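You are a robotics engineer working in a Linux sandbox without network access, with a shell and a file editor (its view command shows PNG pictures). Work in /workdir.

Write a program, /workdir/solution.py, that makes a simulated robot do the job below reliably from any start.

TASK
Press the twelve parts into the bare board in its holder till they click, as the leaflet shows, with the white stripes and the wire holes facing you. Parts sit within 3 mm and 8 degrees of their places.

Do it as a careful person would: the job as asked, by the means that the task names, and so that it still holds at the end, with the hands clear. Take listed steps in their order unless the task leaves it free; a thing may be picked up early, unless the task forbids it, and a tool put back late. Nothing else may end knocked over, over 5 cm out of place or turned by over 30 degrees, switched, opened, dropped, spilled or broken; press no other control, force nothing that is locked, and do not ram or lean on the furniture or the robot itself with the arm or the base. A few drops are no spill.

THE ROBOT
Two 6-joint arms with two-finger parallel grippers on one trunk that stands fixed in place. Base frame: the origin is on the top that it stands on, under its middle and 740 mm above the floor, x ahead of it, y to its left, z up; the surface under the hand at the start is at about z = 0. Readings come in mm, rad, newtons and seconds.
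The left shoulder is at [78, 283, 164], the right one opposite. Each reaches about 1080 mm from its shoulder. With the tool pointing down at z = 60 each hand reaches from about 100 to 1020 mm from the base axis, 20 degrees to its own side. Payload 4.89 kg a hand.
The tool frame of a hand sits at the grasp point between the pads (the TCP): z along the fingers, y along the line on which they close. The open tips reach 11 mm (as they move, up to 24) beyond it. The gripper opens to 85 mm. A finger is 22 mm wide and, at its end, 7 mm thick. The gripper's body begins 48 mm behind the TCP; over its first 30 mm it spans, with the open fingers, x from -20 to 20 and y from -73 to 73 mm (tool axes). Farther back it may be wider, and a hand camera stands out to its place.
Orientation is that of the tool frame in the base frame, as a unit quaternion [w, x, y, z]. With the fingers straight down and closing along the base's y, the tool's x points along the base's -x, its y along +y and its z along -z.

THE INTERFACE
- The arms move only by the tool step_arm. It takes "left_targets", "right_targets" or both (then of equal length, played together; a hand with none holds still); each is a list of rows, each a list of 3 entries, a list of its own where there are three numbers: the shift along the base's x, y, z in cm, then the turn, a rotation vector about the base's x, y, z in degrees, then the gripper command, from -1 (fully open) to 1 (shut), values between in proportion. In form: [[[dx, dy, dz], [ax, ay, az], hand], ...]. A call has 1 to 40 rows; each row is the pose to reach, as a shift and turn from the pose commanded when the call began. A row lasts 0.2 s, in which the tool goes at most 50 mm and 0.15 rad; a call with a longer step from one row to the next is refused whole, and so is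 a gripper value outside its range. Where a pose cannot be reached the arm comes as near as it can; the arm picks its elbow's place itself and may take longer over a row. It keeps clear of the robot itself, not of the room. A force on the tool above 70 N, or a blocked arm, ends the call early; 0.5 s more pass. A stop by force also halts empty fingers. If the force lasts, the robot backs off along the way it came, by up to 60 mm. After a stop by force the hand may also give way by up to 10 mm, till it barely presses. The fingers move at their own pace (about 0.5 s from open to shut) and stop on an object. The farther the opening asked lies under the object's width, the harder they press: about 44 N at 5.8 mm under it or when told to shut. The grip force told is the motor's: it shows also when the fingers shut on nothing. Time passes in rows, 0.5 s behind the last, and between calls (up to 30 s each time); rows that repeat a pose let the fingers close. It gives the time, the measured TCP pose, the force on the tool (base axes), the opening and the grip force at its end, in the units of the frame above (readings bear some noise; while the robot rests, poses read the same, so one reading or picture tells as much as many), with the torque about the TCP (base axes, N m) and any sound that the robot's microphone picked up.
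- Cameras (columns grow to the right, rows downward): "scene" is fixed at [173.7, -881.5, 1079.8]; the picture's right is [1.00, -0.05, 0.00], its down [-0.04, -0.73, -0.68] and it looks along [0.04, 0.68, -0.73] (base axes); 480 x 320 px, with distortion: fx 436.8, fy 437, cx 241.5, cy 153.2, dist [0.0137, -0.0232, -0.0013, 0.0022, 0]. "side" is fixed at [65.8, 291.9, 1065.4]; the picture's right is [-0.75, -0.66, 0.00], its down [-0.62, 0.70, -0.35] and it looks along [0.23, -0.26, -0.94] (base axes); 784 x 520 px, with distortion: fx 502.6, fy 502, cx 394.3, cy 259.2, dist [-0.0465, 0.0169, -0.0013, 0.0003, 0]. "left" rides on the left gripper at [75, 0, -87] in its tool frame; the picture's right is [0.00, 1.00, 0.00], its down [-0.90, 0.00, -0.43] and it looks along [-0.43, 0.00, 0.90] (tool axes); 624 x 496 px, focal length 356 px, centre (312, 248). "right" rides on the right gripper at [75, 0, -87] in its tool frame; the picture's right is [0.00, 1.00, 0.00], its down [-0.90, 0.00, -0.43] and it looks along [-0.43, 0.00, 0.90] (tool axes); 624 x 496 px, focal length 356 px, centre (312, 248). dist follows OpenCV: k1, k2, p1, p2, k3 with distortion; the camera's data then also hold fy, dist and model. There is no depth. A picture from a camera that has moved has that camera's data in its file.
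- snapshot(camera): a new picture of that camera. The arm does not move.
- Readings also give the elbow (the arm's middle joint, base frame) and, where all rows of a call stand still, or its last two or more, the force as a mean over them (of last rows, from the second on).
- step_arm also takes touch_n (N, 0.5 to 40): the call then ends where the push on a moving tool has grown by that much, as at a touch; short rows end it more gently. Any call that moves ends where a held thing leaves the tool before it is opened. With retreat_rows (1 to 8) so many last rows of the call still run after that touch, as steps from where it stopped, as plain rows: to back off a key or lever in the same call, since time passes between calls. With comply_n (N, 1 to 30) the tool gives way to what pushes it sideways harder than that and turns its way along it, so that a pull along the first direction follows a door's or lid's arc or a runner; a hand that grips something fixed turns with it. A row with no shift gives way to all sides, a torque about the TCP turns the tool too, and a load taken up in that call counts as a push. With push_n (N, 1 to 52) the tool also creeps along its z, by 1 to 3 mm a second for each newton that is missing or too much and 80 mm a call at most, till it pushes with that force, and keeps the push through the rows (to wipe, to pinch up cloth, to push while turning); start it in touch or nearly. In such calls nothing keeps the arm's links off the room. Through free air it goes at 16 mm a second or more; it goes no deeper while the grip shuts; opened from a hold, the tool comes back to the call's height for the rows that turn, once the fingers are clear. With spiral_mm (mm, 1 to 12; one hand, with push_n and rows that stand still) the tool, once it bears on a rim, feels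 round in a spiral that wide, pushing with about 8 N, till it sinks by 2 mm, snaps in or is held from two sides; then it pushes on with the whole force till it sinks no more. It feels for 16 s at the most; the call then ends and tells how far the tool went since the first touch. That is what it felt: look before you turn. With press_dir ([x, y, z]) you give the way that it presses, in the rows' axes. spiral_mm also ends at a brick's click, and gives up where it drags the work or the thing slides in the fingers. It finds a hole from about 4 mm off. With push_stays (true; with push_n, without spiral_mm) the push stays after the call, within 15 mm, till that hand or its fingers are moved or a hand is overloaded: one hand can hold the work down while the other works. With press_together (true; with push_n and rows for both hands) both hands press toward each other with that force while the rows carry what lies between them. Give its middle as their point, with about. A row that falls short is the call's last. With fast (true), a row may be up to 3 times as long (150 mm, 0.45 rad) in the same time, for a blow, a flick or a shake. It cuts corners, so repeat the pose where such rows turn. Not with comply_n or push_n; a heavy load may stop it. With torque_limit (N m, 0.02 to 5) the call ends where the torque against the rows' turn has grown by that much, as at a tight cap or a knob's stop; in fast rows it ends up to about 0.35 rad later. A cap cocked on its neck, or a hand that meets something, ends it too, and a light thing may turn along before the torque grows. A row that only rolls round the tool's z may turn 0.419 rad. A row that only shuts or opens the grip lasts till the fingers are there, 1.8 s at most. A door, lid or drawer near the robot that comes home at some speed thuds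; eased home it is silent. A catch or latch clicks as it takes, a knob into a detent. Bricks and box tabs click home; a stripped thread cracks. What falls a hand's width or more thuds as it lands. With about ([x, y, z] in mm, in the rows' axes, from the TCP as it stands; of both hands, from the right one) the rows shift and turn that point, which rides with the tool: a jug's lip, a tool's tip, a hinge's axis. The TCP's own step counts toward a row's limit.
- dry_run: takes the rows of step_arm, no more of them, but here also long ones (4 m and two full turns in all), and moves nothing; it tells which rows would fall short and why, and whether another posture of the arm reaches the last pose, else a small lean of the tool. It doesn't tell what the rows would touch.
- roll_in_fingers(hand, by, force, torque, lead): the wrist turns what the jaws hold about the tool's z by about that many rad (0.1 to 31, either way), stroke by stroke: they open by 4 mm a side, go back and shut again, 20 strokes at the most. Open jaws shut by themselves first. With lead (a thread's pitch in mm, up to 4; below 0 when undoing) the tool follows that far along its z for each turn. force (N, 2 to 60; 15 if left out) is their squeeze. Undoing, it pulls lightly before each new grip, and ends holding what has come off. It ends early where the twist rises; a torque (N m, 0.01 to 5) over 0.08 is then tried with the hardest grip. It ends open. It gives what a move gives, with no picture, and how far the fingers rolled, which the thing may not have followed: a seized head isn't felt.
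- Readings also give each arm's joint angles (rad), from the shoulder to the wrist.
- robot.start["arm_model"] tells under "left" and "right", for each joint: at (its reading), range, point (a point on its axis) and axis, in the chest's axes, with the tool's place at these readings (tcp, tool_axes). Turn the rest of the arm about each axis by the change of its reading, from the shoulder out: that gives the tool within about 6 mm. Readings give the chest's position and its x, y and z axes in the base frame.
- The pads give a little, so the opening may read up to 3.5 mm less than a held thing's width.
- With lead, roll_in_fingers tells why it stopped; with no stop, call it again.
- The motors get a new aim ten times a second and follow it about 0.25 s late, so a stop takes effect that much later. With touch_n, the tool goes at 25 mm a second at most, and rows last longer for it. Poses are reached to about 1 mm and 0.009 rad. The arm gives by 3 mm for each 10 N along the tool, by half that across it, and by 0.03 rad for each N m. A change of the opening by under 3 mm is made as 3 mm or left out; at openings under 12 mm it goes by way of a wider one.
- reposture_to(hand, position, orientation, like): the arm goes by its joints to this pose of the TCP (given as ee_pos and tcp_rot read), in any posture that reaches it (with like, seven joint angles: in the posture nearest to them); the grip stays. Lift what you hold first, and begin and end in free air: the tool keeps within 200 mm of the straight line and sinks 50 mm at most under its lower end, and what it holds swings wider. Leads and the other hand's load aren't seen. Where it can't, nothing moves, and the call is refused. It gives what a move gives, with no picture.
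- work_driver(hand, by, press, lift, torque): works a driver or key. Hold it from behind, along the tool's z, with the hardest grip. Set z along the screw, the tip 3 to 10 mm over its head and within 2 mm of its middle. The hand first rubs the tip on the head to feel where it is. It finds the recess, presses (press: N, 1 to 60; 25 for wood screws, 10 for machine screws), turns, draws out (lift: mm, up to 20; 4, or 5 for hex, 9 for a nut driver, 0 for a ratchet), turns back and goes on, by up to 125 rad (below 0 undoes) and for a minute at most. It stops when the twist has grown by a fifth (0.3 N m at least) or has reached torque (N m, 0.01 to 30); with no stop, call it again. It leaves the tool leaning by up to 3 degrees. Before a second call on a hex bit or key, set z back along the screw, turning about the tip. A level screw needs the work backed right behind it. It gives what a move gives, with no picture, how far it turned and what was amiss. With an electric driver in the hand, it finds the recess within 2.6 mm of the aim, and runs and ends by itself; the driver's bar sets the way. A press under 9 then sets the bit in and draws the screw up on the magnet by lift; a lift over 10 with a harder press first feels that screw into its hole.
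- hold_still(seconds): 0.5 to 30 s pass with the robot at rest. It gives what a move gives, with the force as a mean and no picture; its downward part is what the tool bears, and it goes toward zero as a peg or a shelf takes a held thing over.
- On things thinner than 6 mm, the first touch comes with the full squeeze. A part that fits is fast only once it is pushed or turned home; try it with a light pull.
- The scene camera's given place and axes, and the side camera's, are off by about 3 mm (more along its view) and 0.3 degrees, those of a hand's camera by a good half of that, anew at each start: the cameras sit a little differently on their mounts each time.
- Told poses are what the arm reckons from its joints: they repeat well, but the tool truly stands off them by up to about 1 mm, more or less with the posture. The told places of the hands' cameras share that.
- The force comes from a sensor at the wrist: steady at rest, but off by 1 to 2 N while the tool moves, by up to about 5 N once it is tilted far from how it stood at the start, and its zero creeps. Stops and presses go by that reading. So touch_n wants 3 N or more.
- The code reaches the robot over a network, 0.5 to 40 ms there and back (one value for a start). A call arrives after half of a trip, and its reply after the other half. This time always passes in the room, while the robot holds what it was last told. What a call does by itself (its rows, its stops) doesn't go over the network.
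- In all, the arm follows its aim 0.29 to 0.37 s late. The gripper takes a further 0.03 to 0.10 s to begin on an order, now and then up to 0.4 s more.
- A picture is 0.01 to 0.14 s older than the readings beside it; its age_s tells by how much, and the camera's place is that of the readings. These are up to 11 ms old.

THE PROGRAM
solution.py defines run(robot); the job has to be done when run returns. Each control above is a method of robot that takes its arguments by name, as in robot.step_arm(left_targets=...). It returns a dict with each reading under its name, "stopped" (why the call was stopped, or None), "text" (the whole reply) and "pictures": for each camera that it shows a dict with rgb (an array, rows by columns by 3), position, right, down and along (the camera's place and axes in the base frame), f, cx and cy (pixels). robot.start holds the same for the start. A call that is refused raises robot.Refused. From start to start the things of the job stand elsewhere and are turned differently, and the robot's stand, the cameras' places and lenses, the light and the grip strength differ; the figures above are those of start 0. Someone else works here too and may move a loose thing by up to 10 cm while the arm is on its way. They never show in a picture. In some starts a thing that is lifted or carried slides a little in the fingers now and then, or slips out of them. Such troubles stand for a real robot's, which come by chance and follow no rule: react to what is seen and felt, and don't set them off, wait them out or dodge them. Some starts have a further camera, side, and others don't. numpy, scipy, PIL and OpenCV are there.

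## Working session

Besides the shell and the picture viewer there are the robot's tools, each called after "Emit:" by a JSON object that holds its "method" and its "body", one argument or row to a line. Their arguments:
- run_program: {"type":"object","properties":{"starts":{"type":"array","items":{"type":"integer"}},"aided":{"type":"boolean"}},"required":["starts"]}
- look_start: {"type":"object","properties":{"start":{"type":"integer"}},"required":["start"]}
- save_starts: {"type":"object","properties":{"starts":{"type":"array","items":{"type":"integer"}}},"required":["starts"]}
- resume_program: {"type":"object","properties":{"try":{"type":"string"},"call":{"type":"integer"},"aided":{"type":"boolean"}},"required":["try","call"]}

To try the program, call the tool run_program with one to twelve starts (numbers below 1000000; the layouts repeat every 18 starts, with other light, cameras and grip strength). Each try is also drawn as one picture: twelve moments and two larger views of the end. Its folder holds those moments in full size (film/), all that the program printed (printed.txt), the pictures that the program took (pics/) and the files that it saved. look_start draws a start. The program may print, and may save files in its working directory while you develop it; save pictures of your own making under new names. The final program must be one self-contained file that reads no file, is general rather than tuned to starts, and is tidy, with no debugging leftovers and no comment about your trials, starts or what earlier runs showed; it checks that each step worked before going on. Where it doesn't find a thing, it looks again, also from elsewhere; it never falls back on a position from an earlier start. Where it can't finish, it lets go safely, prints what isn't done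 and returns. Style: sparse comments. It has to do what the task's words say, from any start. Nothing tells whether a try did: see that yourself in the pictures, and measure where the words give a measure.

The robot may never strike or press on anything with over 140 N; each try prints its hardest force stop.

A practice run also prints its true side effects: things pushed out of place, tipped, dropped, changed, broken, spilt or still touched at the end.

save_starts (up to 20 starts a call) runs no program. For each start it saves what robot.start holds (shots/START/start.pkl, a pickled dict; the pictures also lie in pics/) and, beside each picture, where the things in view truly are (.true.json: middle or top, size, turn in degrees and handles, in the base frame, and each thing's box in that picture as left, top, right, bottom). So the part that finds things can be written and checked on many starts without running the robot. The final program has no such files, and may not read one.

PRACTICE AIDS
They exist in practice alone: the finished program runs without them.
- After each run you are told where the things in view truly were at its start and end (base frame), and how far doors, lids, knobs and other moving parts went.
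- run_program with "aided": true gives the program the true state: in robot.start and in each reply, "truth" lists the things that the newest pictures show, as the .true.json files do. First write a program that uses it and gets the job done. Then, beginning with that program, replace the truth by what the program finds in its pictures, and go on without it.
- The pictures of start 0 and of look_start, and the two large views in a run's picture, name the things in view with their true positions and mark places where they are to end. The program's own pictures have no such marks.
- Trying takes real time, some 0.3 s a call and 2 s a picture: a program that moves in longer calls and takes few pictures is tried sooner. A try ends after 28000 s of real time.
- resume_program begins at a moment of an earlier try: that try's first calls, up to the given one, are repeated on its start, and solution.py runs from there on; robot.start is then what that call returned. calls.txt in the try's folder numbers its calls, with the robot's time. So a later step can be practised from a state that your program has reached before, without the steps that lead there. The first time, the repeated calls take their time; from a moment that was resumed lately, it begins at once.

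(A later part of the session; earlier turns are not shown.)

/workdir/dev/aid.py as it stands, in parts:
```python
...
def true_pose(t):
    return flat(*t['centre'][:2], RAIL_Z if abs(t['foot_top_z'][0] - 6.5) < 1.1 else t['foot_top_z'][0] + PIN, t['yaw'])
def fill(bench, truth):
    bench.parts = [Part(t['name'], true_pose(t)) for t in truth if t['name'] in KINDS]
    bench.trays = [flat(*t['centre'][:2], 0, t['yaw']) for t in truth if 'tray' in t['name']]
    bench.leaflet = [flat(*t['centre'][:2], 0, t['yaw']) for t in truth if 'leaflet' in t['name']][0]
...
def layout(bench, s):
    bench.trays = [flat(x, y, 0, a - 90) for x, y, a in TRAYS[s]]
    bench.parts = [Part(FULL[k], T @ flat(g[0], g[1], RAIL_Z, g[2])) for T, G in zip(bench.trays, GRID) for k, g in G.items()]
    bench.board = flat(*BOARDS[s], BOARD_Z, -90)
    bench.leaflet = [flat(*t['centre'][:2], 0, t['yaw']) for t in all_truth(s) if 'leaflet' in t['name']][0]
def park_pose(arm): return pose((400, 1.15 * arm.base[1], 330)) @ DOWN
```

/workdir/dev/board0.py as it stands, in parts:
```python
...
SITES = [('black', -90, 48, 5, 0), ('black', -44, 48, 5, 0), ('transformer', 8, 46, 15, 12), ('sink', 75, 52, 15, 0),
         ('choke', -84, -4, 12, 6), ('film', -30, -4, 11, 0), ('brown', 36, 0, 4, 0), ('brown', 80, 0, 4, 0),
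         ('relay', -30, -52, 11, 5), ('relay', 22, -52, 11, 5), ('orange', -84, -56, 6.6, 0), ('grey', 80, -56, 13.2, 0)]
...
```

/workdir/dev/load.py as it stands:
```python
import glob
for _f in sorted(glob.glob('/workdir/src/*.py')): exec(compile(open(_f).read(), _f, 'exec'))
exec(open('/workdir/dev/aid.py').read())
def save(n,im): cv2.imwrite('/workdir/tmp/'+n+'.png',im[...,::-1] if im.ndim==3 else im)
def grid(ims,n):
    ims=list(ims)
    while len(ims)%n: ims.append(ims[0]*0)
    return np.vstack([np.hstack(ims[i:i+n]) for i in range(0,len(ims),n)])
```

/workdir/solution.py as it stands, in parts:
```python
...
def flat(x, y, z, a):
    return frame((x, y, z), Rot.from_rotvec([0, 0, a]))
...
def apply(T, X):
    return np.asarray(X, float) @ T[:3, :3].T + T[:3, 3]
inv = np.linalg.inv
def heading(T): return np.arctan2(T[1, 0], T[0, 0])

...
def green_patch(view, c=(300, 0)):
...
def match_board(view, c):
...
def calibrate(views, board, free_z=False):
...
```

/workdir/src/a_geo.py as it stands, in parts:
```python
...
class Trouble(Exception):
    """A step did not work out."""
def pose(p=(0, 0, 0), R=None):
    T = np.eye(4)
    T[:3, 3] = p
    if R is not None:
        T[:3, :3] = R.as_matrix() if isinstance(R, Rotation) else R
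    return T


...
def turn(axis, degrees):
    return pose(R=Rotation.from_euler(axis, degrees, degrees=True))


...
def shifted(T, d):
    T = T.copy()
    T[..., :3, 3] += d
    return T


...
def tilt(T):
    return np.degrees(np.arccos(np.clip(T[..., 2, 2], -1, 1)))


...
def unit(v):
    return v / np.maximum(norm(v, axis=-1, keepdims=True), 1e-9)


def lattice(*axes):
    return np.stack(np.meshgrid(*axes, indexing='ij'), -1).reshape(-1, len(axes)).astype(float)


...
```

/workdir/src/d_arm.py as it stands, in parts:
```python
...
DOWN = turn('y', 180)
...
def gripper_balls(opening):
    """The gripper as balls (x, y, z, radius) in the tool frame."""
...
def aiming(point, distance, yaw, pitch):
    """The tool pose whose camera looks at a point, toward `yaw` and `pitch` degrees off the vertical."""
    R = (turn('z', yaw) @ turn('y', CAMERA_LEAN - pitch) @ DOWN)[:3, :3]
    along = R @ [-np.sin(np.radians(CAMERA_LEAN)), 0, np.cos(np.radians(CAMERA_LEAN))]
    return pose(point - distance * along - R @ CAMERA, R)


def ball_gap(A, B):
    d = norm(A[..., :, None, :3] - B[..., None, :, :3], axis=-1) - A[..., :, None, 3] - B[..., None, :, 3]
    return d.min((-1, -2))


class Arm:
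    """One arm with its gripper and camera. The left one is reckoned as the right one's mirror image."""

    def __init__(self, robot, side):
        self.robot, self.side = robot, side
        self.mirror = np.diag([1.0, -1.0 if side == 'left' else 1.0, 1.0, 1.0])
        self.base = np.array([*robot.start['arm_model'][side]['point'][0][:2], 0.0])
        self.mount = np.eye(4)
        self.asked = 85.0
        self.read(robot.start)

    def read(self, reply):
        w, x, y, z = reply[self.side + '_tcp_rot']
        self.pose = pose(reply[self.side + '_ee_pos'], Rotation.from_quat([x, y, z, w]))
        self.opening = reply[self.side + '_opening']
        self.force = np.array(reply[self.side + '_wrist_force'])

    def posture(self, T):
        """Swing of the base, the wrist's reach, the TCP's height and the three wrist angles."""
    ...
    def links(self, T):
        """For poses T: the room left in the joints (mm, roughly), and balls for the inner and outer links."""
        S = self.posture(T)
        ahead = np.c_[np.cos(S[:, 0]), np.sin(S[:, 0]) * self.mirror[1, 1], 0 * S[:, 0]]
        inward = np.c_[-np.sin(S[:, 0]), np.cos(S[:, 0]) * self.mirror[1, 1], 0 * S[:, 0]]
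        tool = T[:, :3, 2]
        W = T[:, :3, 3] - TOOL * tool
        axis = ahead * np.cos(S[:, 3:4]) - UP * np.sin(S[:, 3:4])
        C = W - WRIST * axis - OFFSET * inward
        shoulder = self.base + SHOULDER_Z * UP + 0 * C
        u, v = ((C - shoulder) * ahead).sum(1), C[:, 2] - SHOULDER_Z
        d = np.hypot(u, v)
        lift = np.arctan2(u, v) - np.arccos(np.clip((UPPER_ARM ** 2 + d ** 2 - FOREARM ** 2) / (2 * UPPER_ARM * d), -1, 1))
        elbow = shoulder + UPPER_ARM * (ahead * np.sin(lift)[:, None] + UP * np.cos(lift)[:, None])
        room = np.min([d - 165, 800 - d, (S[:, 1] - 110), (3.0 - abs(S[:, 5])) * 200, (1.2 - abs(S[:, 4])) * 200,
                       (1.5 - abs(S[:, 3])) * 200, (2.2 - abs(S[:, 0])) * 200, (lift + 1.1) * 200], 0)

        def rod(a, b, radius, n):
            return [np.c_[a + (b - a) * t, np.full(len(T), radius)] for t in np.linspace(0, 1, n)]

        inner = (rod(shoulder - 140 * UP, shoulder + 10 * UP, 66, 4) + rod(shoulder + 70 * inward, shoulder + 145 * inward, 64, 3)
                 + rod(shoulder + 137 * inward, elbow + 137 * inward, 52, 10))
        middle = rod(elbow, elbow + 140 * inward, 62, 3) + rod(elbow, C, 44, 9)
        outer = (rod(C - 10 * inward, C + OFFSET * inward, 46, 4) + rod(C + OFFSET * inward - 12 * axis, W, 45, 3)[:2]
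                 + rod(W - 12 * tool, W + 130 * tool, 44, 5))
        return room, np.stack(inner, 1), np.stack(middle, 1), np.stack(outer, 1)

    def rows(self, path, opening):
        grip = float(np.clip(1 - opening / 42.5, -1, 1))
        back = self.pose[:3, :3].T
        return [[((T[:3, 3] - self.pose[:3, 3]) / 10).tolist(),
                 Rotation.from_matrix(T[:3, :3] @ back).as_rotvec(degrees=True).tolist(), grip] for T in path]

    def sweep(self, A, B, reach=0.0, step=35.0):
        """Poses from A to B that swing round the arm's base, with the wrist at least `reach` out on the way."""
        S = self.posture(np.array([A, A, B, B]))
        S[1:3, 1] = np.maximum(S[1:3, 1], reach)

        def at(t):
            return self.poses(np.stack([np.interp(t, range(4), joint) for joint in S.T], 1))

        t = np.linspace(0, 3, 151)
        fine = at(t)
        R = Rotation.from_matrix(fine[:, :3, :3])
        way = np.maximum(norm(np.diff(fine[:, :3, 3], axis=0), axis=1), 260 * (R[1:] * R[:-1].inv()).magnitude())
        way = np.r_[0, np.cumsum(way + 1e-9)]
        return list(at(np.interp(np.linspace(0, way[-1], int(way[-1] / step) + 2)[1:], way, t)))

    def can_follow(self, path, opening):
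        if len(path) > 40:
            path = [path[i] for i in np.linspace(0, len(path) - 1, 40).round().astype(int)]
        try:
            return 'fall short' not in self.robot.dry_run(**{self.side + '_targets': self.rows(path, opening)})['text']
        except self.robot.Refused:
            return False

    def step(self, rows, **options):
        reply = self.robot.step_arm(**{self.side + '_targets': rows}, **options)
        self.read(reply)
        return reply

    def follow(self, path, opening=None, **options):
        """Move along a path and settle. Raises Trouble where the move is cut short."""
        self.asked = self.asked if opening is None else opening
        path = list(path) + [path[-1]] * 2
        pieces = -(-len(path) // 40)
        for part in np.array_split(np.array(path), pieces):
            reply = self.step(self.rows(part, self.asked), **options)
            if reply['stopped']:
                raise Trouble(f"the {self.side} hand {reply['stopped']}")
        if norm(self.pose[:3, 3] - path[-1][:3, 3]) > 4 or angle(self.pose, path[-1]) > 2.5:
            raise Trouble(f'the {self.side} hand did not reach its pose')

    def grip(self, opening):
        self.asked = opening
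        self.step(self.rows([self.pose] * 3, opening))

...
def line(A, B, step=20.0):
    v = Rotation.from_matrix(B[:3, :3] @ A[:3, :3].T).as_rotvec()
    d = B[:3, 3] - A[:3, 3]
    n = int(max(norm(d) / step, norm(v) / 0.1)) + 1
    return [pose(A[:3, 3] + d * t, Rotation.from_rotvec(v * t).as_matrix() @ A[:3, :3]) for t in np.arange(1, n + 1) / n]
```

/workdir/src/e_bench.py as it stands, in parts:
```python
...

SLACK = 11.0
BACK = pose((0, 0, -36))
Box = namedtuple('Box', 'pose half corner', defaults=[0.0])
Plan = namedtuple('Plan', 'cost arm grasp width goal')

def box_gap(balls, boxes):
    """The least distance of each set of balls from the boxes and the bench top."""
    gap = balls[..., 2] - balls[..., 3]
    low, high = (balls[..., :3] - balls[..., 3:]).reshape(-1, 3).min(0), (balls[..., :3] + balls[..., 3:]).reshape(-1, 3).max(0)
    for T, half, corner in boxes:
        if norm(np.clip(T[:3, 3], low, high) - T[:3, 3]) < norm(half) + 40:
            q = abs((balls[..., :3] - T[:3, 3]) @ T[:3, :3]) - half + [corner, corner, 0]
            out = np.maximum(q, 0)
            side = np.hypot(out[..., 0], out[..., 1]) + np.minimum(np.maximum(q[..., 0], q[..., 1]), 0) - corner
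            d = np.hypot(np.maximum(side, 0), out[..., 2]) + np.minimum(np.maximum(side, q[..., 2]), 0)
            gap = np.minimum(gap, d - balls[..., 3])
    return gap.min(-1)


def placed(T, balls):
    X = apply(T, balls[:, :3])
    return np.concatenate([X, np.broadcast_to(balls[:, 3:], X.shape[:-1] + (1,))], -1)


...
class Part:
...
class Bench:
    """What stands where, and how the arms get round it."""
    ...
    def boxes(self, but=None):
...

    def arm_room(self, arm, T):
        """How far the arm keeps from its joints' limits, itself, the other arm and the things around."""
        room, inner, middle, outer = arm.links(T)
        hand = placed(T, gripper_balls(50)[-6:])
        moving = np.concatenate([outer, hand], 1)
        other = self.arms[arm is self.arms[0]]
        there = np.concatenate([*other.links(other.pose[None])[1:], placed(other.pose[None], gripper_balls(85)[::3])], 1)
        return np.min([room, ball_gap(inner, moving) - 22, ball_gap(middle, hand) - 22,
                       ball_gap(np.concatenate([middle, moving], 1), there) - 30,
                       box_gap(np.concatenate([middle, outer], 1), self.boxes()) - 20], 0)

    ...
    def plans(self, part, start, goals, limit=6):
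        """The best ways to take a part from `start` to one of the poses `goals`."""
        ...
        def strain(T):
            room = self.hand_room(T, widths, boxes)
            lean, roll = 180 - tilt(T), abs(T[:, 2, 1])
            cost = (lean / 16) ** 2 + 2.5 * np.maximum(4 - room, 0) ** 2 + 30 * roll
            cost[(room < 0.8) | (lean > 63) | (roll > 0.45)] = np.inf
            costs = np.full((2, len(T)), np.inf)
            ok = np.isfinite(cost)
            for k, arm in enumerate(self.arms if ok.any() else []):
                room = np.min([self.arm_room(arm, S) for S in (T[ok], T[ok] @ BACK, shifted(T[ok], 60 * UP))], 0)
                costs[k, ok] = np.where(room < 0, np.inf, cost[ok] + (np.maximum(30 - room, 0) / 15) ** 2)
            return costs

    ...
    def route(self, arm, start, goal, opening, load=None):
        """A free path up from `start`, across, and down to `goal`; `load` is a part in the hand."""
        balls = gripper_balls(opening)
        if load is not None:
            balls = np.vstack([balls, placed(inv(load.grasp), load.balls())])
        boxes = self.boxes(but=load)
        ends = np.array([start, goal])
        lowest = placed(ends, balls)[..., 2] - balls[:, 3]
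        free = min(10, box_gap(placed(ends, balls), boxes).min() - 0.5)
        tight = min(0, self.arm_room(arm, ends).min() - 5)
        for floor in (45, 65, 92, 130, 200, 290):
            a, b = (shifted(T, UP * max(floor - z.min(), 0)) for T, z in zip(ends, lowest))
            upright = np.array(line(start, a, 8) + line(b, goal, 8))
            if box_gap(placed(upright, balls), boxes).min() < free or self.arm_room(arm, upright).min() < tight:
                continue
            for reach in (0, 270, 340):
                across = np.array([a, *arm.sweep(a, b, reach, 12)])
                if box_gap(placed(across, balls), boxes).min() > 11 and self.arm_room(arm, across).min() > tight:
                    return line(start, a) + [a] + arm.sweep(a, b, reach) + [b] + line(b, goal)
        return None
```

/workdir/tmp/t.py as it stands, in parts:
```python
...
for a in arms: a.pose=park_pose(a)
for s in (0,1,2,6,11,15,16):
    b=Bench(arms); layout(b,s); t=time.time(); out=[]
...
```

```bash
cd /workdir && cat > tmp/t2.py <<'E'
exec(open('/workdir/dev/load.py').read())
class R: start=pickle.load(open('shots/3/start.pkl','rb'))
arms=[Arm(R,s) for s in('left','right')]
for a in arms: a.pose=park_pose(a)
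def why(b,arm,start,goal,opening,load=None):
    print('  post',arm.side,arm.posture(start),arm.posture(goal),goal[:3,3])
    balls=gripper_balls(opening); boxes=b.boxes(but=load)
    ends=np.array([start,goal]); lowest=placed(ends, balls)[..., 2] - balls[:, 3]
    for floor in (45,92,200,290):
        a,c=(shifted(T, UP * max(floor - z.min(), 0)) for T, z in zip(ends, lowest))
        up=np.array(line(start, a, 8) + line(c, goal, 8))
        o=[box_gap(placed(up, balls), boxes).min(),b.arm_room(arm,up).min()]
        for reach in (0,340):
            ac=np.array([a,*arm.sweep(a,c,reach,12)]); r=b.arm_room(arm,ac); T=ac[r.argmin()][None]
            room,i,m,ou=arm.links(T); hand=placed(T, gripper_balls(50)[-6:]); other=arms[arm is arms[0]]
            there = np.concatenate([*other.links(other.pose[None])[1:], placed(other.pose[None], gripper_balls(85)[::3])], 1)
            mv=np.concatenate([ou,hand],1)
            o+=[box_gap(placed(ac, balls), boxes).min(),r.min(),room[0],ball_gap(i,mv)[0],ball_gap(m,hand)[0],ball_gap(np.concatenate([m,mv],1),there)[0]]
        print('   ',floor,np.round(o))
for s in (1,6,11):
    b=Bench(arms); layout(b,s)
    for name,x,y in SITES:
        site=b.board@pose((x,y,0)); goals=[site] if KINDS[name].keyed else [site,site@turn('z',180)]
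        c=[(pl,p) for p in b.parts if p.name==name and p.state=='loose' for pl in b.plans(p,p.pose,goals)[:1]]
        pl,p=min(c,key=lambda c:c[0].cost); p.grasp=pl.grasp
        A=(pl.arm,pl.arm.pose,p.pose@pl.grasp@BACK,pl.width+SLACK); B=(pl.arm,shifted(p.pose@pl.grasp,8*UP),shifted(pl.goal@pl.grasp,16*UP),pl.width,p)
        for q in (A,B):
            if b.route(*q) is None: print(s,name); why(b,*q)
        p.pose=pl.goal; p.state='seated'
E
python tmp/t2.py
```

```text
1 black capacitor
  post left [ -0.58 318.77 330.    -0.     0.     0.58] [  1.14 840.53  90.44  -0.14   0.1    0.62] [ 282.99 -440.44   90.44]
    45 [ 14.  28. -61. -39. 205. 284. 112. 329. -65. -43. 197. 284. 112. 327.]
    92 [ 14.  25. -59. -25. 194. 284. 112. 326. -59. -28. 184. 284. 112. 323.]
    200 [ 14. -10. -26. -18.   6. 283. 116.  12. -26. -18.   6. 283. 116.  12.]
    290 [ 14. -87.  21. -90. -31. 298. 116. -60.  21. -90. -31. 298. 116. -60.]
1 heat sink
  post left [ -0.58 318.77 330.    -0.     0.     0.58] [  1.07 764.3   91.62  -0.     0.     0.69] [ 307.28 -315.5    91.62]
    45 [ 20.  35. -34. -20. 240. 282. 104. 347. -39. -26. 240. 283. 104. 345.]
    92 [ 20.  35. -28. -10. 239. 283. 104. 345. -34. -15. 232. 284. 104. 344.]
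    200 [ 20.  28.  -3.  22.  70. 283. 104.  52.  -9.  22.  70. 283. 104.  52.]
    290 [ 20. -12.  26. -13.  28. 283. 104.  17.  23. -13.  28. 283. 104.  17.]
1 brown capacitor
  post left [ -0.58 318.77 330.    -0.     0.     0.58] [  1.13 824.95  77.7    0.     0.     1.95] [ 294.3  -382.25   77.7 ]
    45 [ 16.  32. -57. -39. 221. 284. 108. 338. -61. -44. 210. 284. 108. 334.]
    92 [ 16.  25. -47. -20. 202. 284. 108. 332. -54. -24. 192. 284. 109. 328.]
    200 [ 16. -10. -21. -17.  14. 283. 113.  13. -24. -17.  14. 283. 113.  13.]
    290 [ 16. -76.  22. -78. -24. 292. 113. -48.  21. -78. -24. 292. 113. -48.]
1 blue relay
  post left [ -0.58 318.77 330.    -0.     0.     0.58] [  1.19 876.62  78.16   0.09   0.15   2.15] [ 216.62 -436.42   78.16]
    45 [ 21.   6. -56. -37. 199. 283. 118. 336. -59. -41. 187. 283. 119. 332.]
    92 [ 21.  -1. -48. -22.  35. 283. 122.   8. -54. -24.  33. 283. 122.   6.]
    200 [ 21. -33. -21. -36. -36. 303. 123.  15. -23. -36. -36. 303. 123.  15.]
    290 [  21.  -79.   21. -108.  -58.  326.  123.  -78.   21. -109.  -59.  327.  123.  -79.]
1 grey terminal block
  post left [ -0.58 318.77 330.    -0.     0.     0.58] [  1.1  836.91  75.42   0.22   0.27   2.26] [ 237.71 -371.25   75.42]
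    45 [ 23.  10. -47. -34. 209. 283. 123. 348. -52. -39. 209. 283. 123. 344.]
    92 [ 23.  -1. -36. -16. 200. 283. 124. 341. -41. -20. 191. 283. 124. 339.]
    200 [ 23.  -4.  -6.  -4.  -1. 284. 131.  26. -14.  -4.  -1. 284. 131.  26.]
    290 [ 23. -73.  23. -77. -40. 309. 131. -47.  20. -77. -40. 309. 131. -47.]
6 yellow transformer
  post right [ -0.58 318.77 330.    -0.     0.     0.58] [  1.11 791.8   86.05   0.     0.     2.  ] [295.6  347.72  86.05]
    45 [ 18.  29. -68. -61. 208. 284. 112. 316. -69. -64. 199. 284. 113. 311.]
    92 [ 18.  29. -63. -44. 194. 284. 113. 311. -65. -46. 184. 284. 113. 305.]
    200 [ 18.   8. -32.   2.  46. 283. 113.  32. -33.   2.  46. 283. 113.  32.]
    290 [ 18. -43.  20. -44.   5. 283. 113. -14.  20. -44.   5. 283. 113. -14.]
6 brown capacitor
  post right [ -0.58 318.77 330.    -0.     0.     0.58] [  1.17 865.7   76.87   0.1    0.14   2.2 ] [231.28 420.46  76.87]
    45 [ 16.  17. -69. -67. 163. 283. 119. 300. -67. -68. 153. 283. 119. 296.]
    92 [ 16.  -5. -60. -44. 144. 283. 119. 286. -62. -46. 135. 283. 120. 274.]
    200 [ 16. -34. -30. -29. -23. 290. 122.   1. -31. -29. -23. 291. 122.   1.]
    290 [  16.  -83.   19. -105.  -53.  321.  122.  -75.   19. -106.  -54.  322.  122.  -76.]
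6 brown capacitor
  post right [  1.18 862.85  49.42   0.1    0.14   2.2 ] [  0.72 401.28  76.42  -0.08   0.16   1.1 ] [260.84 -13.14  76.42]
    45 [ 18.  12. -13.   5.  96. 283. 123.  35. -13.   5.  96. 283. 123.  35.]
    92 [ 18.  -6.  17.  -6.  10. 283. 122.  24.  17.  -6.  10. 283. 122.  24.]
    200 [ 18. -28. 138. -24. -24. 292. 122.   9. 138. -24. -24. 292. 122.   9.]
    290 [ 18. -80. 183. -85. -43. 311. 123. -55. 183. -85. -43. 311. 123. -55.]
6 blue relay
  post right [ -0.58 318.77 330.    -0.     0.     0.58] [  1.11 807.93  80.93  -0.16   0.07  -2.73] [297.64 406.17  80.93]
    45 [ 22.  27. -69. -70. 195. 285. 116. 277. -70. -71. 186. 285. 116. 264.]
    92 [ 22.  27. -66. -49. 178. 284. 116. 248. -68. -50. 170. 284. 116. 238.]
    200 [ 22.   1. -33. -24.  63. 283. 117.   6. -34. -26.  61. 283. 117.   4.]
    290 [ 22. -59.  19. -63.  -2. 283. 118. -33.  18. -63.  -2. 283. 118. -33.]
11 heat sink
  post left [ -0.58 318.77 330.    -0.     0.     0.58] [  1.19 873.15  80.54   0.     0.     1.66] [ 262.46 -439.86   80.54]
    45 [ 13.  11. -22. -18.  48. 283. 113.  12. -28. -20.  46. 283. 113.  10.]
    92 [ 13.   5. -13. -20.  40. 283. 113.  10. -19. -21.  39. 283. 113.   9.]
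    200 [ 13. -26.  18. -29. -29. 296. 113.  14.  12. -29. -29. 296. 113.  14.]
    290 [  13.  -78.   39. -107.  -51.  318.  113.  -77.   29. -107.  -51.  319.  113.  -77.]
11 red film capacitor
  post left [ -0.58 318.77 330.    -0.     0.     0.58] [  1.16 871.79  79.28   0.04   0.35   1.7 ] [ 209.02 -456.2    79.28]
    45 [ 23.  14.  -7. -18.  44. 283. 134.  12. -13. -20.  46. 283. 134.  10.]
    92 [ 23.   8.   4. -30.  35. 283. 134.   0.  -3. -31.  34. 283. 134.  -1.]
    200 [ 23. -25.  35. -26. -26. 293. 136.   8.  30. -26. -26. 293. 136.   8.]
    290 [  23.  -89.   50. -101.  -58.  326.  136.  -71.   39. -101.  -59.  326.  136.  -71.]
```

```bash
cd /workdir && python - <<'E'
s=open('/workdir/src/d_arm.py').read()
s=s.replace("def sweep(self, A, B, reach=0.0, step=35.0):","def sweep(self, A, B, reach=None, step=35.0):")
s=s.replace("with the wrist at least `reach` out on the way","if so asked with the wrist at `reach` from it")
s=s.replace("        S[1:3, 1] = np.maximum(S[1:3, 1], reach)\n","        S[1:3, 1] = reach or S[1:3, 1]\n")
open('/workdir/src/d_arm.py','w').write(s)
s=open('/workdir/src/e_bench.py').read()
s=s.replace("for reach in (0, 270, 340):","for reach in (None, 340, 270):")
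s=s.replace('''                costs[k, ok] = np.where(room < 0, np.inf, cost[ok] + (np.maximum(30 - room, 0) / 15) ** 2)
''','''                far = np.maximum(arm.posture(T[ok])[:, 1] - 550, 0)
                costs[k, ok] = np.where(room < 0, np.inf, cost[ok] + (np.maximum(30 - room, 0) / 15) ** 2 + (far / 90) ** 2)
''')
open('/workdir/src/e_bench.py','w').write(s)
E
sed -i 's/for s in (0,1,2,6,11,15,16):/for s in (0,1,6,11,16):/' tmp/t.py; python -m cProfile -s tottime tmp/t.py | head -24
```

```text
0 24.3s bla r w27 l0 c3 13/30 | bla l w27 l10 c5 13/21 | yel l w34 l0 c2 14/22 | hea r w20 l0 c1 15/11 | cop l w15 l10 c4 17/14 | red r w13 l0 c1 16/25 | bro r w18 l0 c2 21/18 | bro l w18 l20 c7 25/24 | blu l w29 l10 c4 14/19 | blu r w29 l10 c5 13/23 | ora l w20 l30 c15 29/59 | gre r w14 l10 c3 15/17
1 23.9s bla r w27 l10 c4 27/21 | bla l w27 l20 c5 15/20 | yel l w34 l0 c2 17/24 | hea r w20 l0 c1 18/15 | cop l w15 l0 c0 19/13 | red r w27 l20 c7 18/21 | bro l w18 l10 c3 18/31 | bro r w18 l10 c3 13/16 | blu l w16 l10 c2 19/19 | blu r w29 l20 c11 29/36 | ora l w14 l20 c6 19/14 | gre r w33 l20 c12 29/58
6 23.0s bla l w27 l10 c3 12/17 | bla r w27 l10 c6 22/19 | yel l w34 l10 c3 13/21 | hea r w20 l0 c0 18/13 | cop l w30 l20 c11 28/31 | red r w13 l0 c2 20/17 | bro r w18 l10 c2 17/17 | bro l w18 l20 c8 30/28 | blu l w29 l10 c3 12/20 | blu r w16 l20 c11 18/16 | ora l w20 l20 c8 13/20 | gre r w14 l10 c3 19/12
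11 23.1s bla l w27 l0 c1 25/15 | bla r w27 l0 c3 12/19 | yel r w34 l0 c1 28/27 | hea r w42 l10 c4 12/14 | cop l w15 l0 c0 20/14 | red r w13 l30 c15 13/22 | bro r w18 l10 c3 27/22 | bro r w18 l10 c3 12/15 | blu l w16 l0 c1 17/19 | blu r w16 l10 c5 14/30 | ora l w14 l10 c2 18/15 | gre r w33 l30 c11 13/16
16 22.2s bla l w27 l10 c3 12/21 | bla r w27 l10 c3 14/19 | yel l w34 l10 c3 13/23 | hea r w20 l0 c1 17/11 | cop l w15 l20 c6 18/13 | red r w13 l10 c3 18/20 | bro r w18 l10 c2 16/21 | bro l w18 l20 c8 28/25 | blu l w29 l10 c4 13/20 | blu r w29 l20 c12 27/32 | ora l w20 l30 c13 13/18 | gre r w14 l20 c5 17/18
         10598950 function calls (10582734 primitive calls) in 117.001 seconds

   Ordered by: internal time

   ncalls  tottime  percall  cumtime  percall filename:lineno(function)
     3622   38.380    0.011   43.561    0.012 e_bench.py:11(box_gap)
    89166   30.906    0.000   30.906    0.000 {method 'reduce' of 'numpy.ufunc' objects}
     4533   24.935    0.006   61.530    0.014 d_arm.py:34(ball_gap)
   161571    9.786    0.000   36.456    0.000 _linalg.py:2623(norm)
     4232    2.309    0.001    3.137    0.001 d_arm.py:56(posture)
   158322    1.513    0.000    2.089    0.000 _index_tricks_impl.py:344(__getitem__)
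   105406    0.603    0.000    0.603    0.000 {built-in method builtins.abs}
    23665    0.488    0.000    0.529    0.000 a_geo.py:54(apply)
    22396    0.473    0.000    0.497    0.000 shape_base.py:380(stack)
     3022    0.459    0.000    5.446    0.002 d_arm.py:73(links)
    24176    0.442    0.000    2.430    0.000 d_arm.py:90(rod)
     1511    0.379    0.000   86.605    0.057 e_bench.py:83(arm_room)
        9    0.336    0.037    1.578    0.175 e_bench.py:30(grasps)
    41343    0.300    0.000    0.619    0.000 a_geo.py:46(turn)
```

```bash
cd /workdir && python - <<'E'
s=open('/workdir/src/d_arm.py').read()
old=s[s.index("def ball_gap"):s.index("class Arm")]
new='''def ball_gap(A, B):
    a, b = A[..., :3], np.swapaxes(B[..., :3], -1, -2)
    d = np.sqrt(abs(np.einsum('...ij,...ij->...i', a, a)[..., None] + (b * b).sum(-2, keepdims=True) - 2 * a @ b))
    return (d - A[..., 3:] - B[..., None, :, 3]).min((-1, -2))


'''
s=s.replace(old,new).replace("room = np.min([d - 165,","room = np.min([d - 163,")
open('/workdir/src/d_arm.py','w').write(s)
s=open('/workdir/src/e_bench.py').read()
old=s[s.index("def box_gap"):s.index("def placed")]
new='''def box_gap(balls, boxes):
    """The least distance of each set of balls from the boxes and the bench top, where that is under 60."""
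    X, radius = balls[..., :3].reshape(-1, 3), balls[..., 3].ravel()
    gap = X[:, 2] - radius
    for T, half, corner in boxes:
        near = np.flatnonzero(X[:, 2] - radius < T[2, 3] + abs(T[2, :3]) @ half + 60)
        near = near[abs(X[near, 1] - T[1, 3]) - radius[near] < abs(T[1, :3]) @ half + 60]
        q = T[:3, :3].T @ (X[near] - T[:3, 3]).T
        x, y, z = abs(q[0]) - half[0] + corner, abs(q[1]) - half[1] + corner, abs(q[2]) - half[2]
        side = np.sqrt(np.maximum(x, 0) ** 2 + np.maximum(y, 0) ** 2) + np.minimum(np.maximum(x, y), 0) - corner
        d = np.sqrt(np.maximum(side, 0) ** 2 + np.maximum(z, 0) ** 2) + np.minimum(np.maximum(side, z), 0)
        gap[near] = np.minimum(gap[near], d - radius[near])
    return gap.reshape(balls.shape[:-1]).min(-1)


'''
s=s.replace(old,new)
open('/workdir/src/e_bench.py','w').write(s)
E
cat > src/f_job.py <<'E'


# ---------------------------------------------------------------- the job


class Job:
    def __init__(self, robot):
        self.robot = robot
        self.arms = [Arm(robot, 'left'), Arm(robot, 'right')]
        self.bench = Bench(self.arms)

    def travel(self, arm, goal, opening=None, load=None):
        opening = arm.asked if opening is None else opening
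        path = self.bench.route(arm, arm.pose, goal, load.width if load else max(opening, arm.opening), load)
        if path is None or not arm.can_follow(path, opening):
            raise Trouble(f'the {arm.side} hand has no free way')
        arm.follow(path, opening)

    def park(self, arm):
        if norm(arm.pose[:3, 3] - arm.rest[:3, 3]) > 10:
            self.travel(arm, arm.rest)

    def take_turn(self, arm):
        self.park(self.arms[arm is self.arms[0]])

    def look_at(self, point, distance, yaw, pitch=25, arms=None):
        """A view of a point, from as nearly the given way as an arm can manage."""
        ways = lattice(np.arange(-180, 180, 15), [0, 12, 25, 38, 50], [distance, distance + 35])
        T = np.array([aiming(point, d, y + yaw, p) for y, p, d in ways])
        costs = []
        for arm in self.arms:
            with self.bench.others_resting(arm):
                free = (self.bench.arm_room(arm, T) > 8) & (box_gap(placed(T, gripper_balls(85)), self.bench.boxes()) > 15)
            cost = (ways[:, 0] / 30) ** 2 + ((ways[:, 1] - pitch) / 14) ** 2 + (ways[:, 2] > distance) / 2
            cost += (np.maximum(arm.posture(T)[:, 1] - 500, 0) / 110) ** 2 + (norm(arm.pose - arm.rest) < 10)
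            costs.append(np.where(free & (arm in (arms or self.arms)), cost, np.inf))
        costs = np.array(costs)
        for k, i in zip(*np.unravel_index(np.argsort(costs, axis=None)[:8], costs.shape)):
            if np.isfinite(costs[k, i]):
                try:
                    self.take_turn(self.arms[k])
                    self.travel(self.arms[k], T[i], 85)
                    return self.arms[k].look()
                except Trouble as trouble:
                    print(trouble)
        raise Trouble('no arm can look there')

    def overview(self):
        views = []
        for arm in self.arms:
            self.take_turn(arm)
            side = np.sign(arm.base[1])
            for x, y, yaw in ((290, 20, 90), (300, 390, 180)):
                self.travel(arm, aiming(np.array([x, side * y, 0]), 440, -side * yaw, 0), 85)
                views.append(arm.look())
        return views

    def find_board(self, near):
        for arm in self.arms[::-1]:
            views, boards = [], []
            for yaw in (0, 90, -90, 45, -45):
                if len(views) < 3:
                    view = self.look_at(near - 15 * turn('z', yaw)[:3, 0], 215, yaw, arms=[arm])
                    board = match_board(view, near)
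                    if board is not None:
                        views.append(view)
                        boards.append(board)
                        near = board[:3, 3]
            if len(views) < 2:
                raise Trouble('the board is not to be seen')
            arm.board, arm.mount = calibrate(views, boards)
            self.bench.board = arm.board

    def choose(self, name, x, y):
        kind, options = KINDS[name], []
        site = self.bench.board @ pose((x, y, 0))
        goals = [site] if kind.keyed else [site, site @ turn('z', 180)]
        for part in self.bench.parts:
            if part.name == name and part.state == 'loose':
                options += [(plan, part) for plan in self.bench.plans(part, part.pose, goals)]
        for plan, part in sorted(options, key=lambda option: option[0].cost):
            if self.workable(part, plan):
                return part, plan
        raise Trouble(f'there is no way to take a {name}')

    def workable(self, part, plan):
        arm, take = plan.arm, part.pose @ plan.grasp
        part.grasp, part.width = plan.grasp, plan.width
        self.take_turn(arm)
        there = self.bench.route(arm, arm.pose, take @ BACK, plan.width + SLACK)
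        on = self.bench.route(arm, shifted(take, 8 * UP), shifted(plan.goal @ plan.grasp, HOVER * UP), plan.width, part)
        return (there and on and arm.can_follow([*there[::len(there) // 15 + 1], take @ BACK, take], plan.width + SLACK)
                and arm.can_follow([*there[::len(there) // 10 + 1], take, *on[::len(on) // 25 + 1], plan.goal @ plan.grasp], 0))

    def pick(self, part, plan):
        arm = plan.arm
        self.travel(arm, part.pose @ plan.grasp @ BACK, plan.width + SLACK)
        self.confirm(part, arm)
        take = part.pose @ plan.grasp
        arm.follow([take @ BACK] + line(take @ BACK, take, 12), touch_n=9)
        arm.grip(0)
        if not -4 < arm.opening - plan.width < 2:
            raise Trouble(f'the {part.name} is not in the grip')
        part.grasp, part.width, part.state = inv(part.pose) @ arm.pose, plan.width, 'held'
        arm.follow(line(arm.pose, shifted(arm.pose, 10 * UP), 5))

    def press(self, part, plan):
        arm = plan.arm
        goal = arm.board @ inv(self.bench.board) @ plan.goal
        self.travel(arm, shifted(goal @ part.grasp, HOVER * UP), load=part)
        self.measure_grasp(part, arm)
        arm.follow(line(arm.pose, shifted(goal @ part.grasp, (PIN + 2.5) * UP), 5), touch_n=8)
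        reply = arm.step(arm.rows([arm.pose] * 3, 0), push_n=22, spiral_mm=4, press_dir=[0, 0, -1])
        part.pose = arm.pose @ inv(part.grasp)
        self.note(part, plan, reply)
        arm.grip(plan.width + SLACK - 1)
        part.pose, part.state = plan.goal, 'seated' if 'snap' in reply['text'] else 'loose'
        arm.follow(line(arm.pose, shifted(arm.pose, 45 * UP), 12))
        self.check_seat(part, arm)
E
python - <<'E'
s=open('/workdir/src/e_bench.py').read()
s=s.replace("SLACK = 11.0\n","SLACK = 11.0\nHOVER = 17.0\n")
s=s.replace('''    def arm_room(self, arm, T):''','''    def arm_room(self, arm, T, parked=False):''')
s=s.replace('''        there = np.concatenate([*other.links(other.pose[None])[1:], placed(other.pose[None], gripper_balls(85)[::3])], 1)
''','''        at = (other.rest if parked else other.pose)[None]
        there = np.concatenate([*other.links(at)[1:], placed(at, gripper_balls(85)[::3])], 1)
''')
s=s.replace("self.arm_room(arm, S) for S in","self.arm_room(arm, S, True) for S in")
open('/workdir/src/e_bench.py','w').write(s)
s=open('/workdir/src/f_job.py').read()
s=s.replace('''            with self.bench.others_resting(arm):
                free = (self.bench.arm_room(arm, T) > 8) &''','''            free = (self.bench.arm_room(arm, T, True) > 8) &''')
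open('/workdir/src/f_job.py','w').write(s)
s=open('/workdir/src/d_arm.py').read()
s=s.replace('''        self.mount = np.eye(4)
''','''        self.rest = pose(self.base + [330, 0.15 * self.base[1], 340]) @ DOWN
        self.mount, self.board = np.eye(4), None
''')
open('/workdir/src/d_arm.py','w').write(s)
E
cat > dev/stats.py <<'E'
class Spy:
    def __init__(s, robot):
        s.robot = robot; s.start = robot.start; s.Refused = robot.Refused; s.log = []; s.tag = ''; s.truth = robot.start.get('truth'); s.n = 0; s.time = 0
    def __getattr__(s, name):
        def call(**kw):
            r = getattr(s.robot, name)(**kw); s.n += 1; s.time = r.get('time_s', s.time)
            if name == 'snapshot':
                s.truth = r.get('truth'); h = kw['camera']; p = dict(r['pictures'][h]); p['png'] = cv2.imencode('.png', p.pop('rgb'))[1]
                s.log.append(dict(tag=s.tag, hand=h, pic=p, read={k: v for k, v in r.items() if k not in ('pictures', 'text', 'truth')}, truth=s.truth, n=s.n))
            elif name == 'dry_run':
                if 'fall short' in r['text']: print('   dry', r['text'][:300])
            else:
                ex = [l for l in r['text'].split('\n') if not l.startswith(('left_', 'right_', 'chest', 'time_s')) and 'joints allow' not in l and 'sank and bears' not in l and 'since the first' not in l and l != 'heard: snap']
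                if ex: print('   !!', s.n, round(s.time), ex)
            return r
        return call

class Aided(Job):
    def near(s, part, r=120):
        c = apply(part.pose, part.kind.middle)
        t = [t for t in s.robot.truth or [] if t['name'] == part.name and norm(t['centre'] - c) < r]
        return min(t, key=lambda t: norm(t['centre'] - c)) if t else None
    def look(s, tag, arm, **extra):
        s.robot.tag = tag; v = arm.look(); s.robot.log[-1].update(extra); return v
    def confirm(s, part, arm):
        s.look('pre', arm, name=part.name, guess=part.pose)
        t = s.near(part)
        if t is None or norm(t['centre'][:2] - part.pose[:2, 3]) > 3:
            print('   MOVED', part.name, part.pose[:3, 3], t); s.resurvey = True; raise Trouble('moved')
    def measure_grasp(s, part, arm):
        part.pose = arm.pose @ inv(part.grasp)
        s.look('hover', arm, name=part.name, guess=part.pose)
        t = s.near(part, 40)
        if t:
            d = np.r_[t['centre'][:2], t['foot_top_z'][0] + PIN] - part.pose[:3, 3]
            print('   hover off', d, 'yaw', round((t['yaw'] - heading(part.pose) + 180) % 360 - 180), 'tilt', t['tilt'], 'open', arm.opening, 'carry %.1f' % (s.robot.time - s.t0))
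            if d[2] < -1.5: part.grasp = inv(shifted(part.pose, d[2] * UP)) @ arm.pose
    def note(s, part, plan, reply):
        print('   press', 'SNAP' if 'snap' in reply['text'] else 'NOSNAP', part.pose[:3, 3] - plan.goal[:3, 3], [l[-20:] for l in reply['text'].split('\n') if 'since the first' in l], (reply['stopped'] or '')[30:60])
    def check_seat(s, part, arm):
        s.look('after', arm, name=part.name, guess=part.pose)
        t = s.near(part, 40)
        if t: print('   seat', np.r_[t['centre'][:2], t['foot_top_z'][0] + PIN] - part.pose[:3, 3], round((t['yaw'] - heading(part.pose) + 180) % 360 - 180), t['tilt'])
    def things(s, views_from):
        out = []
        for l in s.robot.log[views_from:][::-1]:
            for t in l['truth']:
                if not any(u['name'] == t['name'] and norm(np.subtract(u['centre'], t['centre'])) < 5 for u in out): out.append(t)
        return out
    def refill(s, first):
        T = s.things(first); seated = [p for p in s.bench.parts if p.state == 'seated']
        fill(s.bench, T); s.bench.parts = []
        for t in T:
            if t['name'] in KINDS and not any(norm(p.pose[:2, 3] - t['centre'][:2]) < 4 for p in seated):
                p = Part(t['name'], true_pose(t))
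                if t['tilt'] > 5 or abs(p.pose[2, 3] - RAIL_Z) > 1.5:
                    p.pose = flat(*t['centre'][:2], t['foot_top_z'][0], t['yaw']); p.name = 'junk'; p.t = t
                s.bench.parts.append(p)
        s.bench.parts += seated

def run(robot):
    spy = Spy(robot); job = Aided(spy); b = job.bench
    try:
        for arm in job.arms:
            arm.follow(line(arm.pose, shifted(arm.pose, UP * max(350 - arm.pose[2, 3], 0)), 35))
        for arm in sorted(job.arms, key=lambda a: -abs(a.pose[1, 3])): job.park(arm)
        spy.tag = 'over'; views = job.overview(); job.refill(0); print('parts', len(b.parts), 'trays', len(b.trays))
        spy.tag = 'board'; job.find_board(green_patch(views)); print('board', [(a.board[:2, 3], round(heading(a.board), 2)) for a in job.arms])
        spy.tag = 'tray'
        for T in b.trays[::-1]:
            for yaw in (0, 110, -110): job.look_at(T[:3, 3] + 20 * UP - 25 * turn('z', yaw)[:3, 0], 250, yaw)
        print('survey time', spy.time)
        for name, x, y in SITES:
            for attempt in range(2):
                job.resurvey = False; part = None
                try:
                    part, plan = job.choose(name, x, y)
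                    print('==', name, plan.arm.side, 'w', plan.width, 'lean', round(180 - tilt(plan.grasp)), 'cost %.1f' % plan.cost, 'call', spy.n, 't', round(spy.time))
                    job.pick(part, plan); job.t0 = spy.time
                    job.press(part, plan); break
                except Trouble as e:
                    print('   TROUBLE', e, 'call', spy.n)
                    if part is None: break
                    arm = plan.arm; dropped = part.state == 'held'
                    print('   hand', arm.pose[:3, 3], arm.opening, 'after %.1f' % (spy.time - getattr(job, 't0', 0)))
                    job.look('lost', arm, name=name, guess=part.pose)
                    arm.grip(plan.width + SLACK); arm.follow(line(arm.pose, shifted(arm.pose, 50 * UP)))
                    part.state = 'lost'; first = len(spy.log); spy.tag = 'over2'; job.overview(); job.refill(first)
                    for p in b.parts:
                        if p.name == 'junk' and p.t['name'] == name:
                            print('   DROPPED', p.t); spy.tag = 'dropped'
                            for yaw in (0, 110, -110):
                                try: job.look_at(np.array(p.t['centre']), 170, yaw); spy.log[-1].update(name=name, thing=p.t)
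                                except Trouble as e: print(e)
                    if dropped: break
        for arm in job.arms: job.park(arm)
        spy.tag = 'end'; job.look_at(b.board[:3, 3] + 15 * UP, 260, 0, 38)
        print('time', spy.time)
    finally:
        pickle.dump(dict(log=spy.log, cal={a.side: (a.board, a.mount) for a in job.arms}), open('log.pkl', 'wb'))
E
cat > mk.sh <<'E'
#!/bin/bash
cd /workdir; cat src/*.py "$@" > solution.py; python -c "import ast;ast.parse(open('solution.py').read())"; wc -l solution.py
E
chmod +x mk.sh; ./mk.sh dev/aid.py dev/stats.py
cat > tmp/t3.py <<'E'
exec(open('/workdir/dev/load.py').read())
class R:
    start=pickle.load(open('shots/3/start.pkl','rb'))
job=Job(R)
for a in job.arms: a.pose=a.rest
for a in job.arms:
    side=np.sign(a.base[1])
    for x,y,yaw in ((290,20,90),(300,390,180),(300,390,0),(290,20,0),(300,390,90),(300,390,-90)):
        T=aiming(np.array([x,side*y,0]),440,-side*yaw,0)
        print(a.side,x,y,yaw,T[:3,3],a.posture(T),job.bench.arm_room(a,T[None]),job.bench.route(a,a.pose,T,85) is not None)
E
python tmp/t3.py
```

```text
776 solution.py
left 290 20 90 [290.   -10.43 329.24] [  0.93 566.   329.24   0.36  -0.26   0.59] [52.66] True
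left 300 390 180 [269.57 390.   329.24] [ -1.29   1.   329.24  -0.13   0.42  -1.88] [-109.] True
left 300 390 0 [330.43 390.   329.24] [ -0.28 350.71 329.24   0.43  -0.12   0.26] [73.4] True
left 290 20 0 [320.43  20.   329.24] [  0.58 524.13 329.24   0.38   0.24  -0.54] [106.86] True
left 300 390 90 [300.   359.57 329.24] [  0.12 258.1  329.24   0.06  -0.44   1.44] [38.] True
left 300 390 -90 [300.   420.43 329.24] [ -0.95 224.74 329.24   0.37   0.25  -0.58] [84.11] True
right 290 20 90 [290.    10.43 329.24] [  0.93 566.   329.24   0.36  -0.26   0.59] [52.66] True
right 300 390 180 [ 269.57 -390.    329.24] [ -1.29   1.   329.24  -0.13   0.42  -1.88] [-109.] True
right 300 390 0 [ 330.43 -390.    329.24] [ -0.28 350.71 329.24   0.43  -0.12   0.26] [73.4] True
right 290 20 0 [320.43 -20.   329.24] [  0.58 524.13 329.24   0.38   0.24  -0.54] [106.86] True
right 300 390 90 [ 300.   -359.57  329.24] [  0.12 258.1  329.24   0.06  -0.44   1.44] [38.] True
right 300 390 -90 [ 300.   -420.43  329.24] [ -0.95 224.74 329.24   0.37   0.25  -0.58] [84.11] True
```

```bash
cd /workdir && python - <<'E'
s=open('/workdir/src/e_bench.py').read()
s=s.replace("tight = min(0, self.arm_room(arm, ends).min() - 5)","tight = min(0, self.arm_room(arm, start[None])[0]) - 5")
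open('/workdir/src/e_bench.py','w').write(s)
s=open('/workdir/src/f_job.py').read()
s=s.replace("((290, 20, 90), (300, 390, 180))","((380, 410, 0), (330, 330, 90), (380, 50, 0))")
open('/workdir/src/f_job.py','w').write(s)
E
./mk.sh dev/aid.py dev/stats.py
```

```text
776 solution.py
```

Emit:
{"method": "run_program", "body": {
  "starts": [0],
  "aided": true
}}

```text
start 0: the program crashed; ended at 87 s after 64 calls; force stops 0; side effects: none; picture: runs/006_start0/film.png
truly, at the start (base frame, mm): black capacitor middle [261.0, 409.0, 31.0], turned -83.0 degrees; black capacitor middle [346.0, -366.0, 31.0], turned 171.0 degrees; yellow transformer middle [277.0, 274.0, 27.0], turned 7.0 degrees; heat sink middle [368.0, -232.0, 28.0], turned -99.0 degrees; copper choke middle [202.0, 265.0, 26.0], turned -83.0 degrees; red film capacitor middle [293.0, -220.0, 19.0], turned -9.0 degrees; brown capacitor middle [194.0, 332.0, 23.0], turned 7.0 degrees; brown capacitor middle [357.0, -299.0, 23.0], turned -99.0 degrees; blue relay middle [269.0, 342.0, 21.0], turned -83.0 degrees; blue relay middle [271.0, -354.0, 21.0], turned -99.0 degrees; orange terminal block middle [185.0, 400.0, 20.0], turned -83.0 degrees; grey terminal block middle [282.0, -287.0, 20.0], turned -99.0 degrees; leaflet middle [563.0, 30.0, 133.0], turned -99.0 degrees; right parts tray middle [319.0, -293.0, 6.0], turned -99.0 degrees; left parts tray middle [231.0, 337.0, 6.0], turned -83.0 degrees
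truly, at the end (base frame, mm): black capacitor middle [261.0, 409.0, 31.0], turned -83.0 degrees; black capacitor middle [346.0, -366.0, 31.0], turned 171.0 degrees; yellow transformer middle [277.0, 274.0, 27.0], turned 7.0 degrees; heat sink middle [368.0, -232.0, 28.0], turned -99.0 degrees; copper choke middle [202.0, 265.0, 26.0], turned -83.0 degrees; red film capacitor middle [293.0, -220.0, 19.0], turned -9.0 degrees; brown capacitor middle [194.0, 332.0, 23.0], turned 7.0 degrees; brown capacitor middle [357.0, -299.0, 23.0], turned -99.0 degrees; blue relay middle [269.0, 342.0, 21.0], turned -83.0 degrees; blue relay middle [271.0, -354.0, 21.0], turned -99.0 degrees; orange terminal block middle [185.0, 400.0, 20.0], turned -83.0 degrees; grey terminal block middle [282.0, -287.0, 20.0], turned -99.0 degrees; right parts tray middle [319.0, -293.0, 6.0], turned -99.0 degrees; left parts tray middle [231.0, 337.0, 6.0], turned -83.0 degrees; leaflet middle [563.0, 30.0, 133.0], turned -99.0 degrees
dry right hand would fall short: row 26, 27, 28, 29, 30, 31, 32, 33 (row 26: joint 6 at its end (1 is at the shoulder); short by 0.0 mm and 1.868 rad; another posture of the arm reaches the last pose)
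the right hand has no free way
   dry right hand would fall short: row 26, 27, 28, 29, 30, 31, 32, 33, 34, 35 (row 26: joint 6 at its end (1 is at the shoulder); short by 0.0 mm and 1.902 rad; another posture of the arm reaches the last pose)
the right hand has no free way
   dry right hand would fall short: row 26, 27, 28, 29, 30, 31 (row 26: joint 6 at its end (1 is at the shoulder); short by 1.0 mm and 1.833 rad; another posture of the arm reaches the last pose)
the right hand has no free way
   dry right hand would fall short: row 26, 27, 28, 29, 30, 31, 32, 33 (row 26: joint 6 at its end (1 is at the shoulder); short by 1.0 mm and 1.833 rad; another posture of the arm reaches the last pose)
the right hand has no free way
   dry right hand would fall short: row 26, 27, 28, 29, 30, 31 (row 26: joint 6 at its end (1 is at the shoulder); short by 0.0 mm and 1.798 rad; another posture of the arm reaches the last pose)
the right hand has no free way
   dry right hand would fall short: row 26, 27, 28, 29, 30, 31, 32, 33, 34, 35 (row 26: joint 6 at its end (1 is at the shoulder); short by 0.0 mm and 1.868 rad; another posture of the arm reaches the last pose)
the right hand has no free way
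   dry right hand would fall short: row 26, 27, 28, 29, 30, 31, 32, 33 (row 26: joint 6 at its end (1 is at the shoulder); short by 1.0 mm and 1.798 rad; another posture of the arm reaches the last pose)
the right hand has no free way
   dry right hand would fall short: row 26, 27, 28, 29, 30, 31, 32, 33 (row 26: joint 6 at its end (1 is at the shoulder); short by 1.0 mm and 1.955 rad; another posture of the arm reaches the last pose)
the right hand has no free way
Traceback (most recent call last):
  File "solution.py", line 747, in run
    for yaw in (0, 110, -110): job.look_at(T[:3, 3] + 20 * UP - 25 * turn('z', yaw)[:3, 0], 250, yaw)
                               ~~~~~~~~~~~^^^^^^^^^^^^^^^^^^^^^^^^^^^^^^^^^^^^^^^^^^^^^^^^^^^^^^^^^^^
  File "solution.py", line 577, in look_at
    raise Trouble('no arm can look there')
<run_path>.Trouble: no arm can look there
```

```bash
cd /workdir && python - <<'E'
s=open('/workdir/src/d_arm.py').read()
old=s[s.index("    def rows("):s.index("    def sweep(")]
new='''    def rows(self, path, opening):
        grip = float(np.clip(1 - opening / 42.5, -1, 1))
        rows, last = [], np.zeros(3)
        for T in path:
            v = Rotation.from_matrix(T[:3, :3] @ self.pose[:3, :3].T).as_rotvec(degrees=True)
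            last = min(v, v - 360 * unit(v), key=lambda way: norm(way - last))
            rows.append([((T[:3, 3] - self.pose[:3, 3]) / 10).tolist(), last.tolist(), grip])
        return rows

'''
s=s.replace(old,new)
s=s.replace('''        pieces = -(-len(path) // 40)
        for part in np.array_split(np.array(path), pieces):
''','''        for part in np.array_split(np.array(path), -(-len(path) // 32)):
''')
open('/workdir/src/d_arm.py','w').write(s)
E
./mk.sh dev/aid.py dev/stats.py
```

```text
778 solution.py
```

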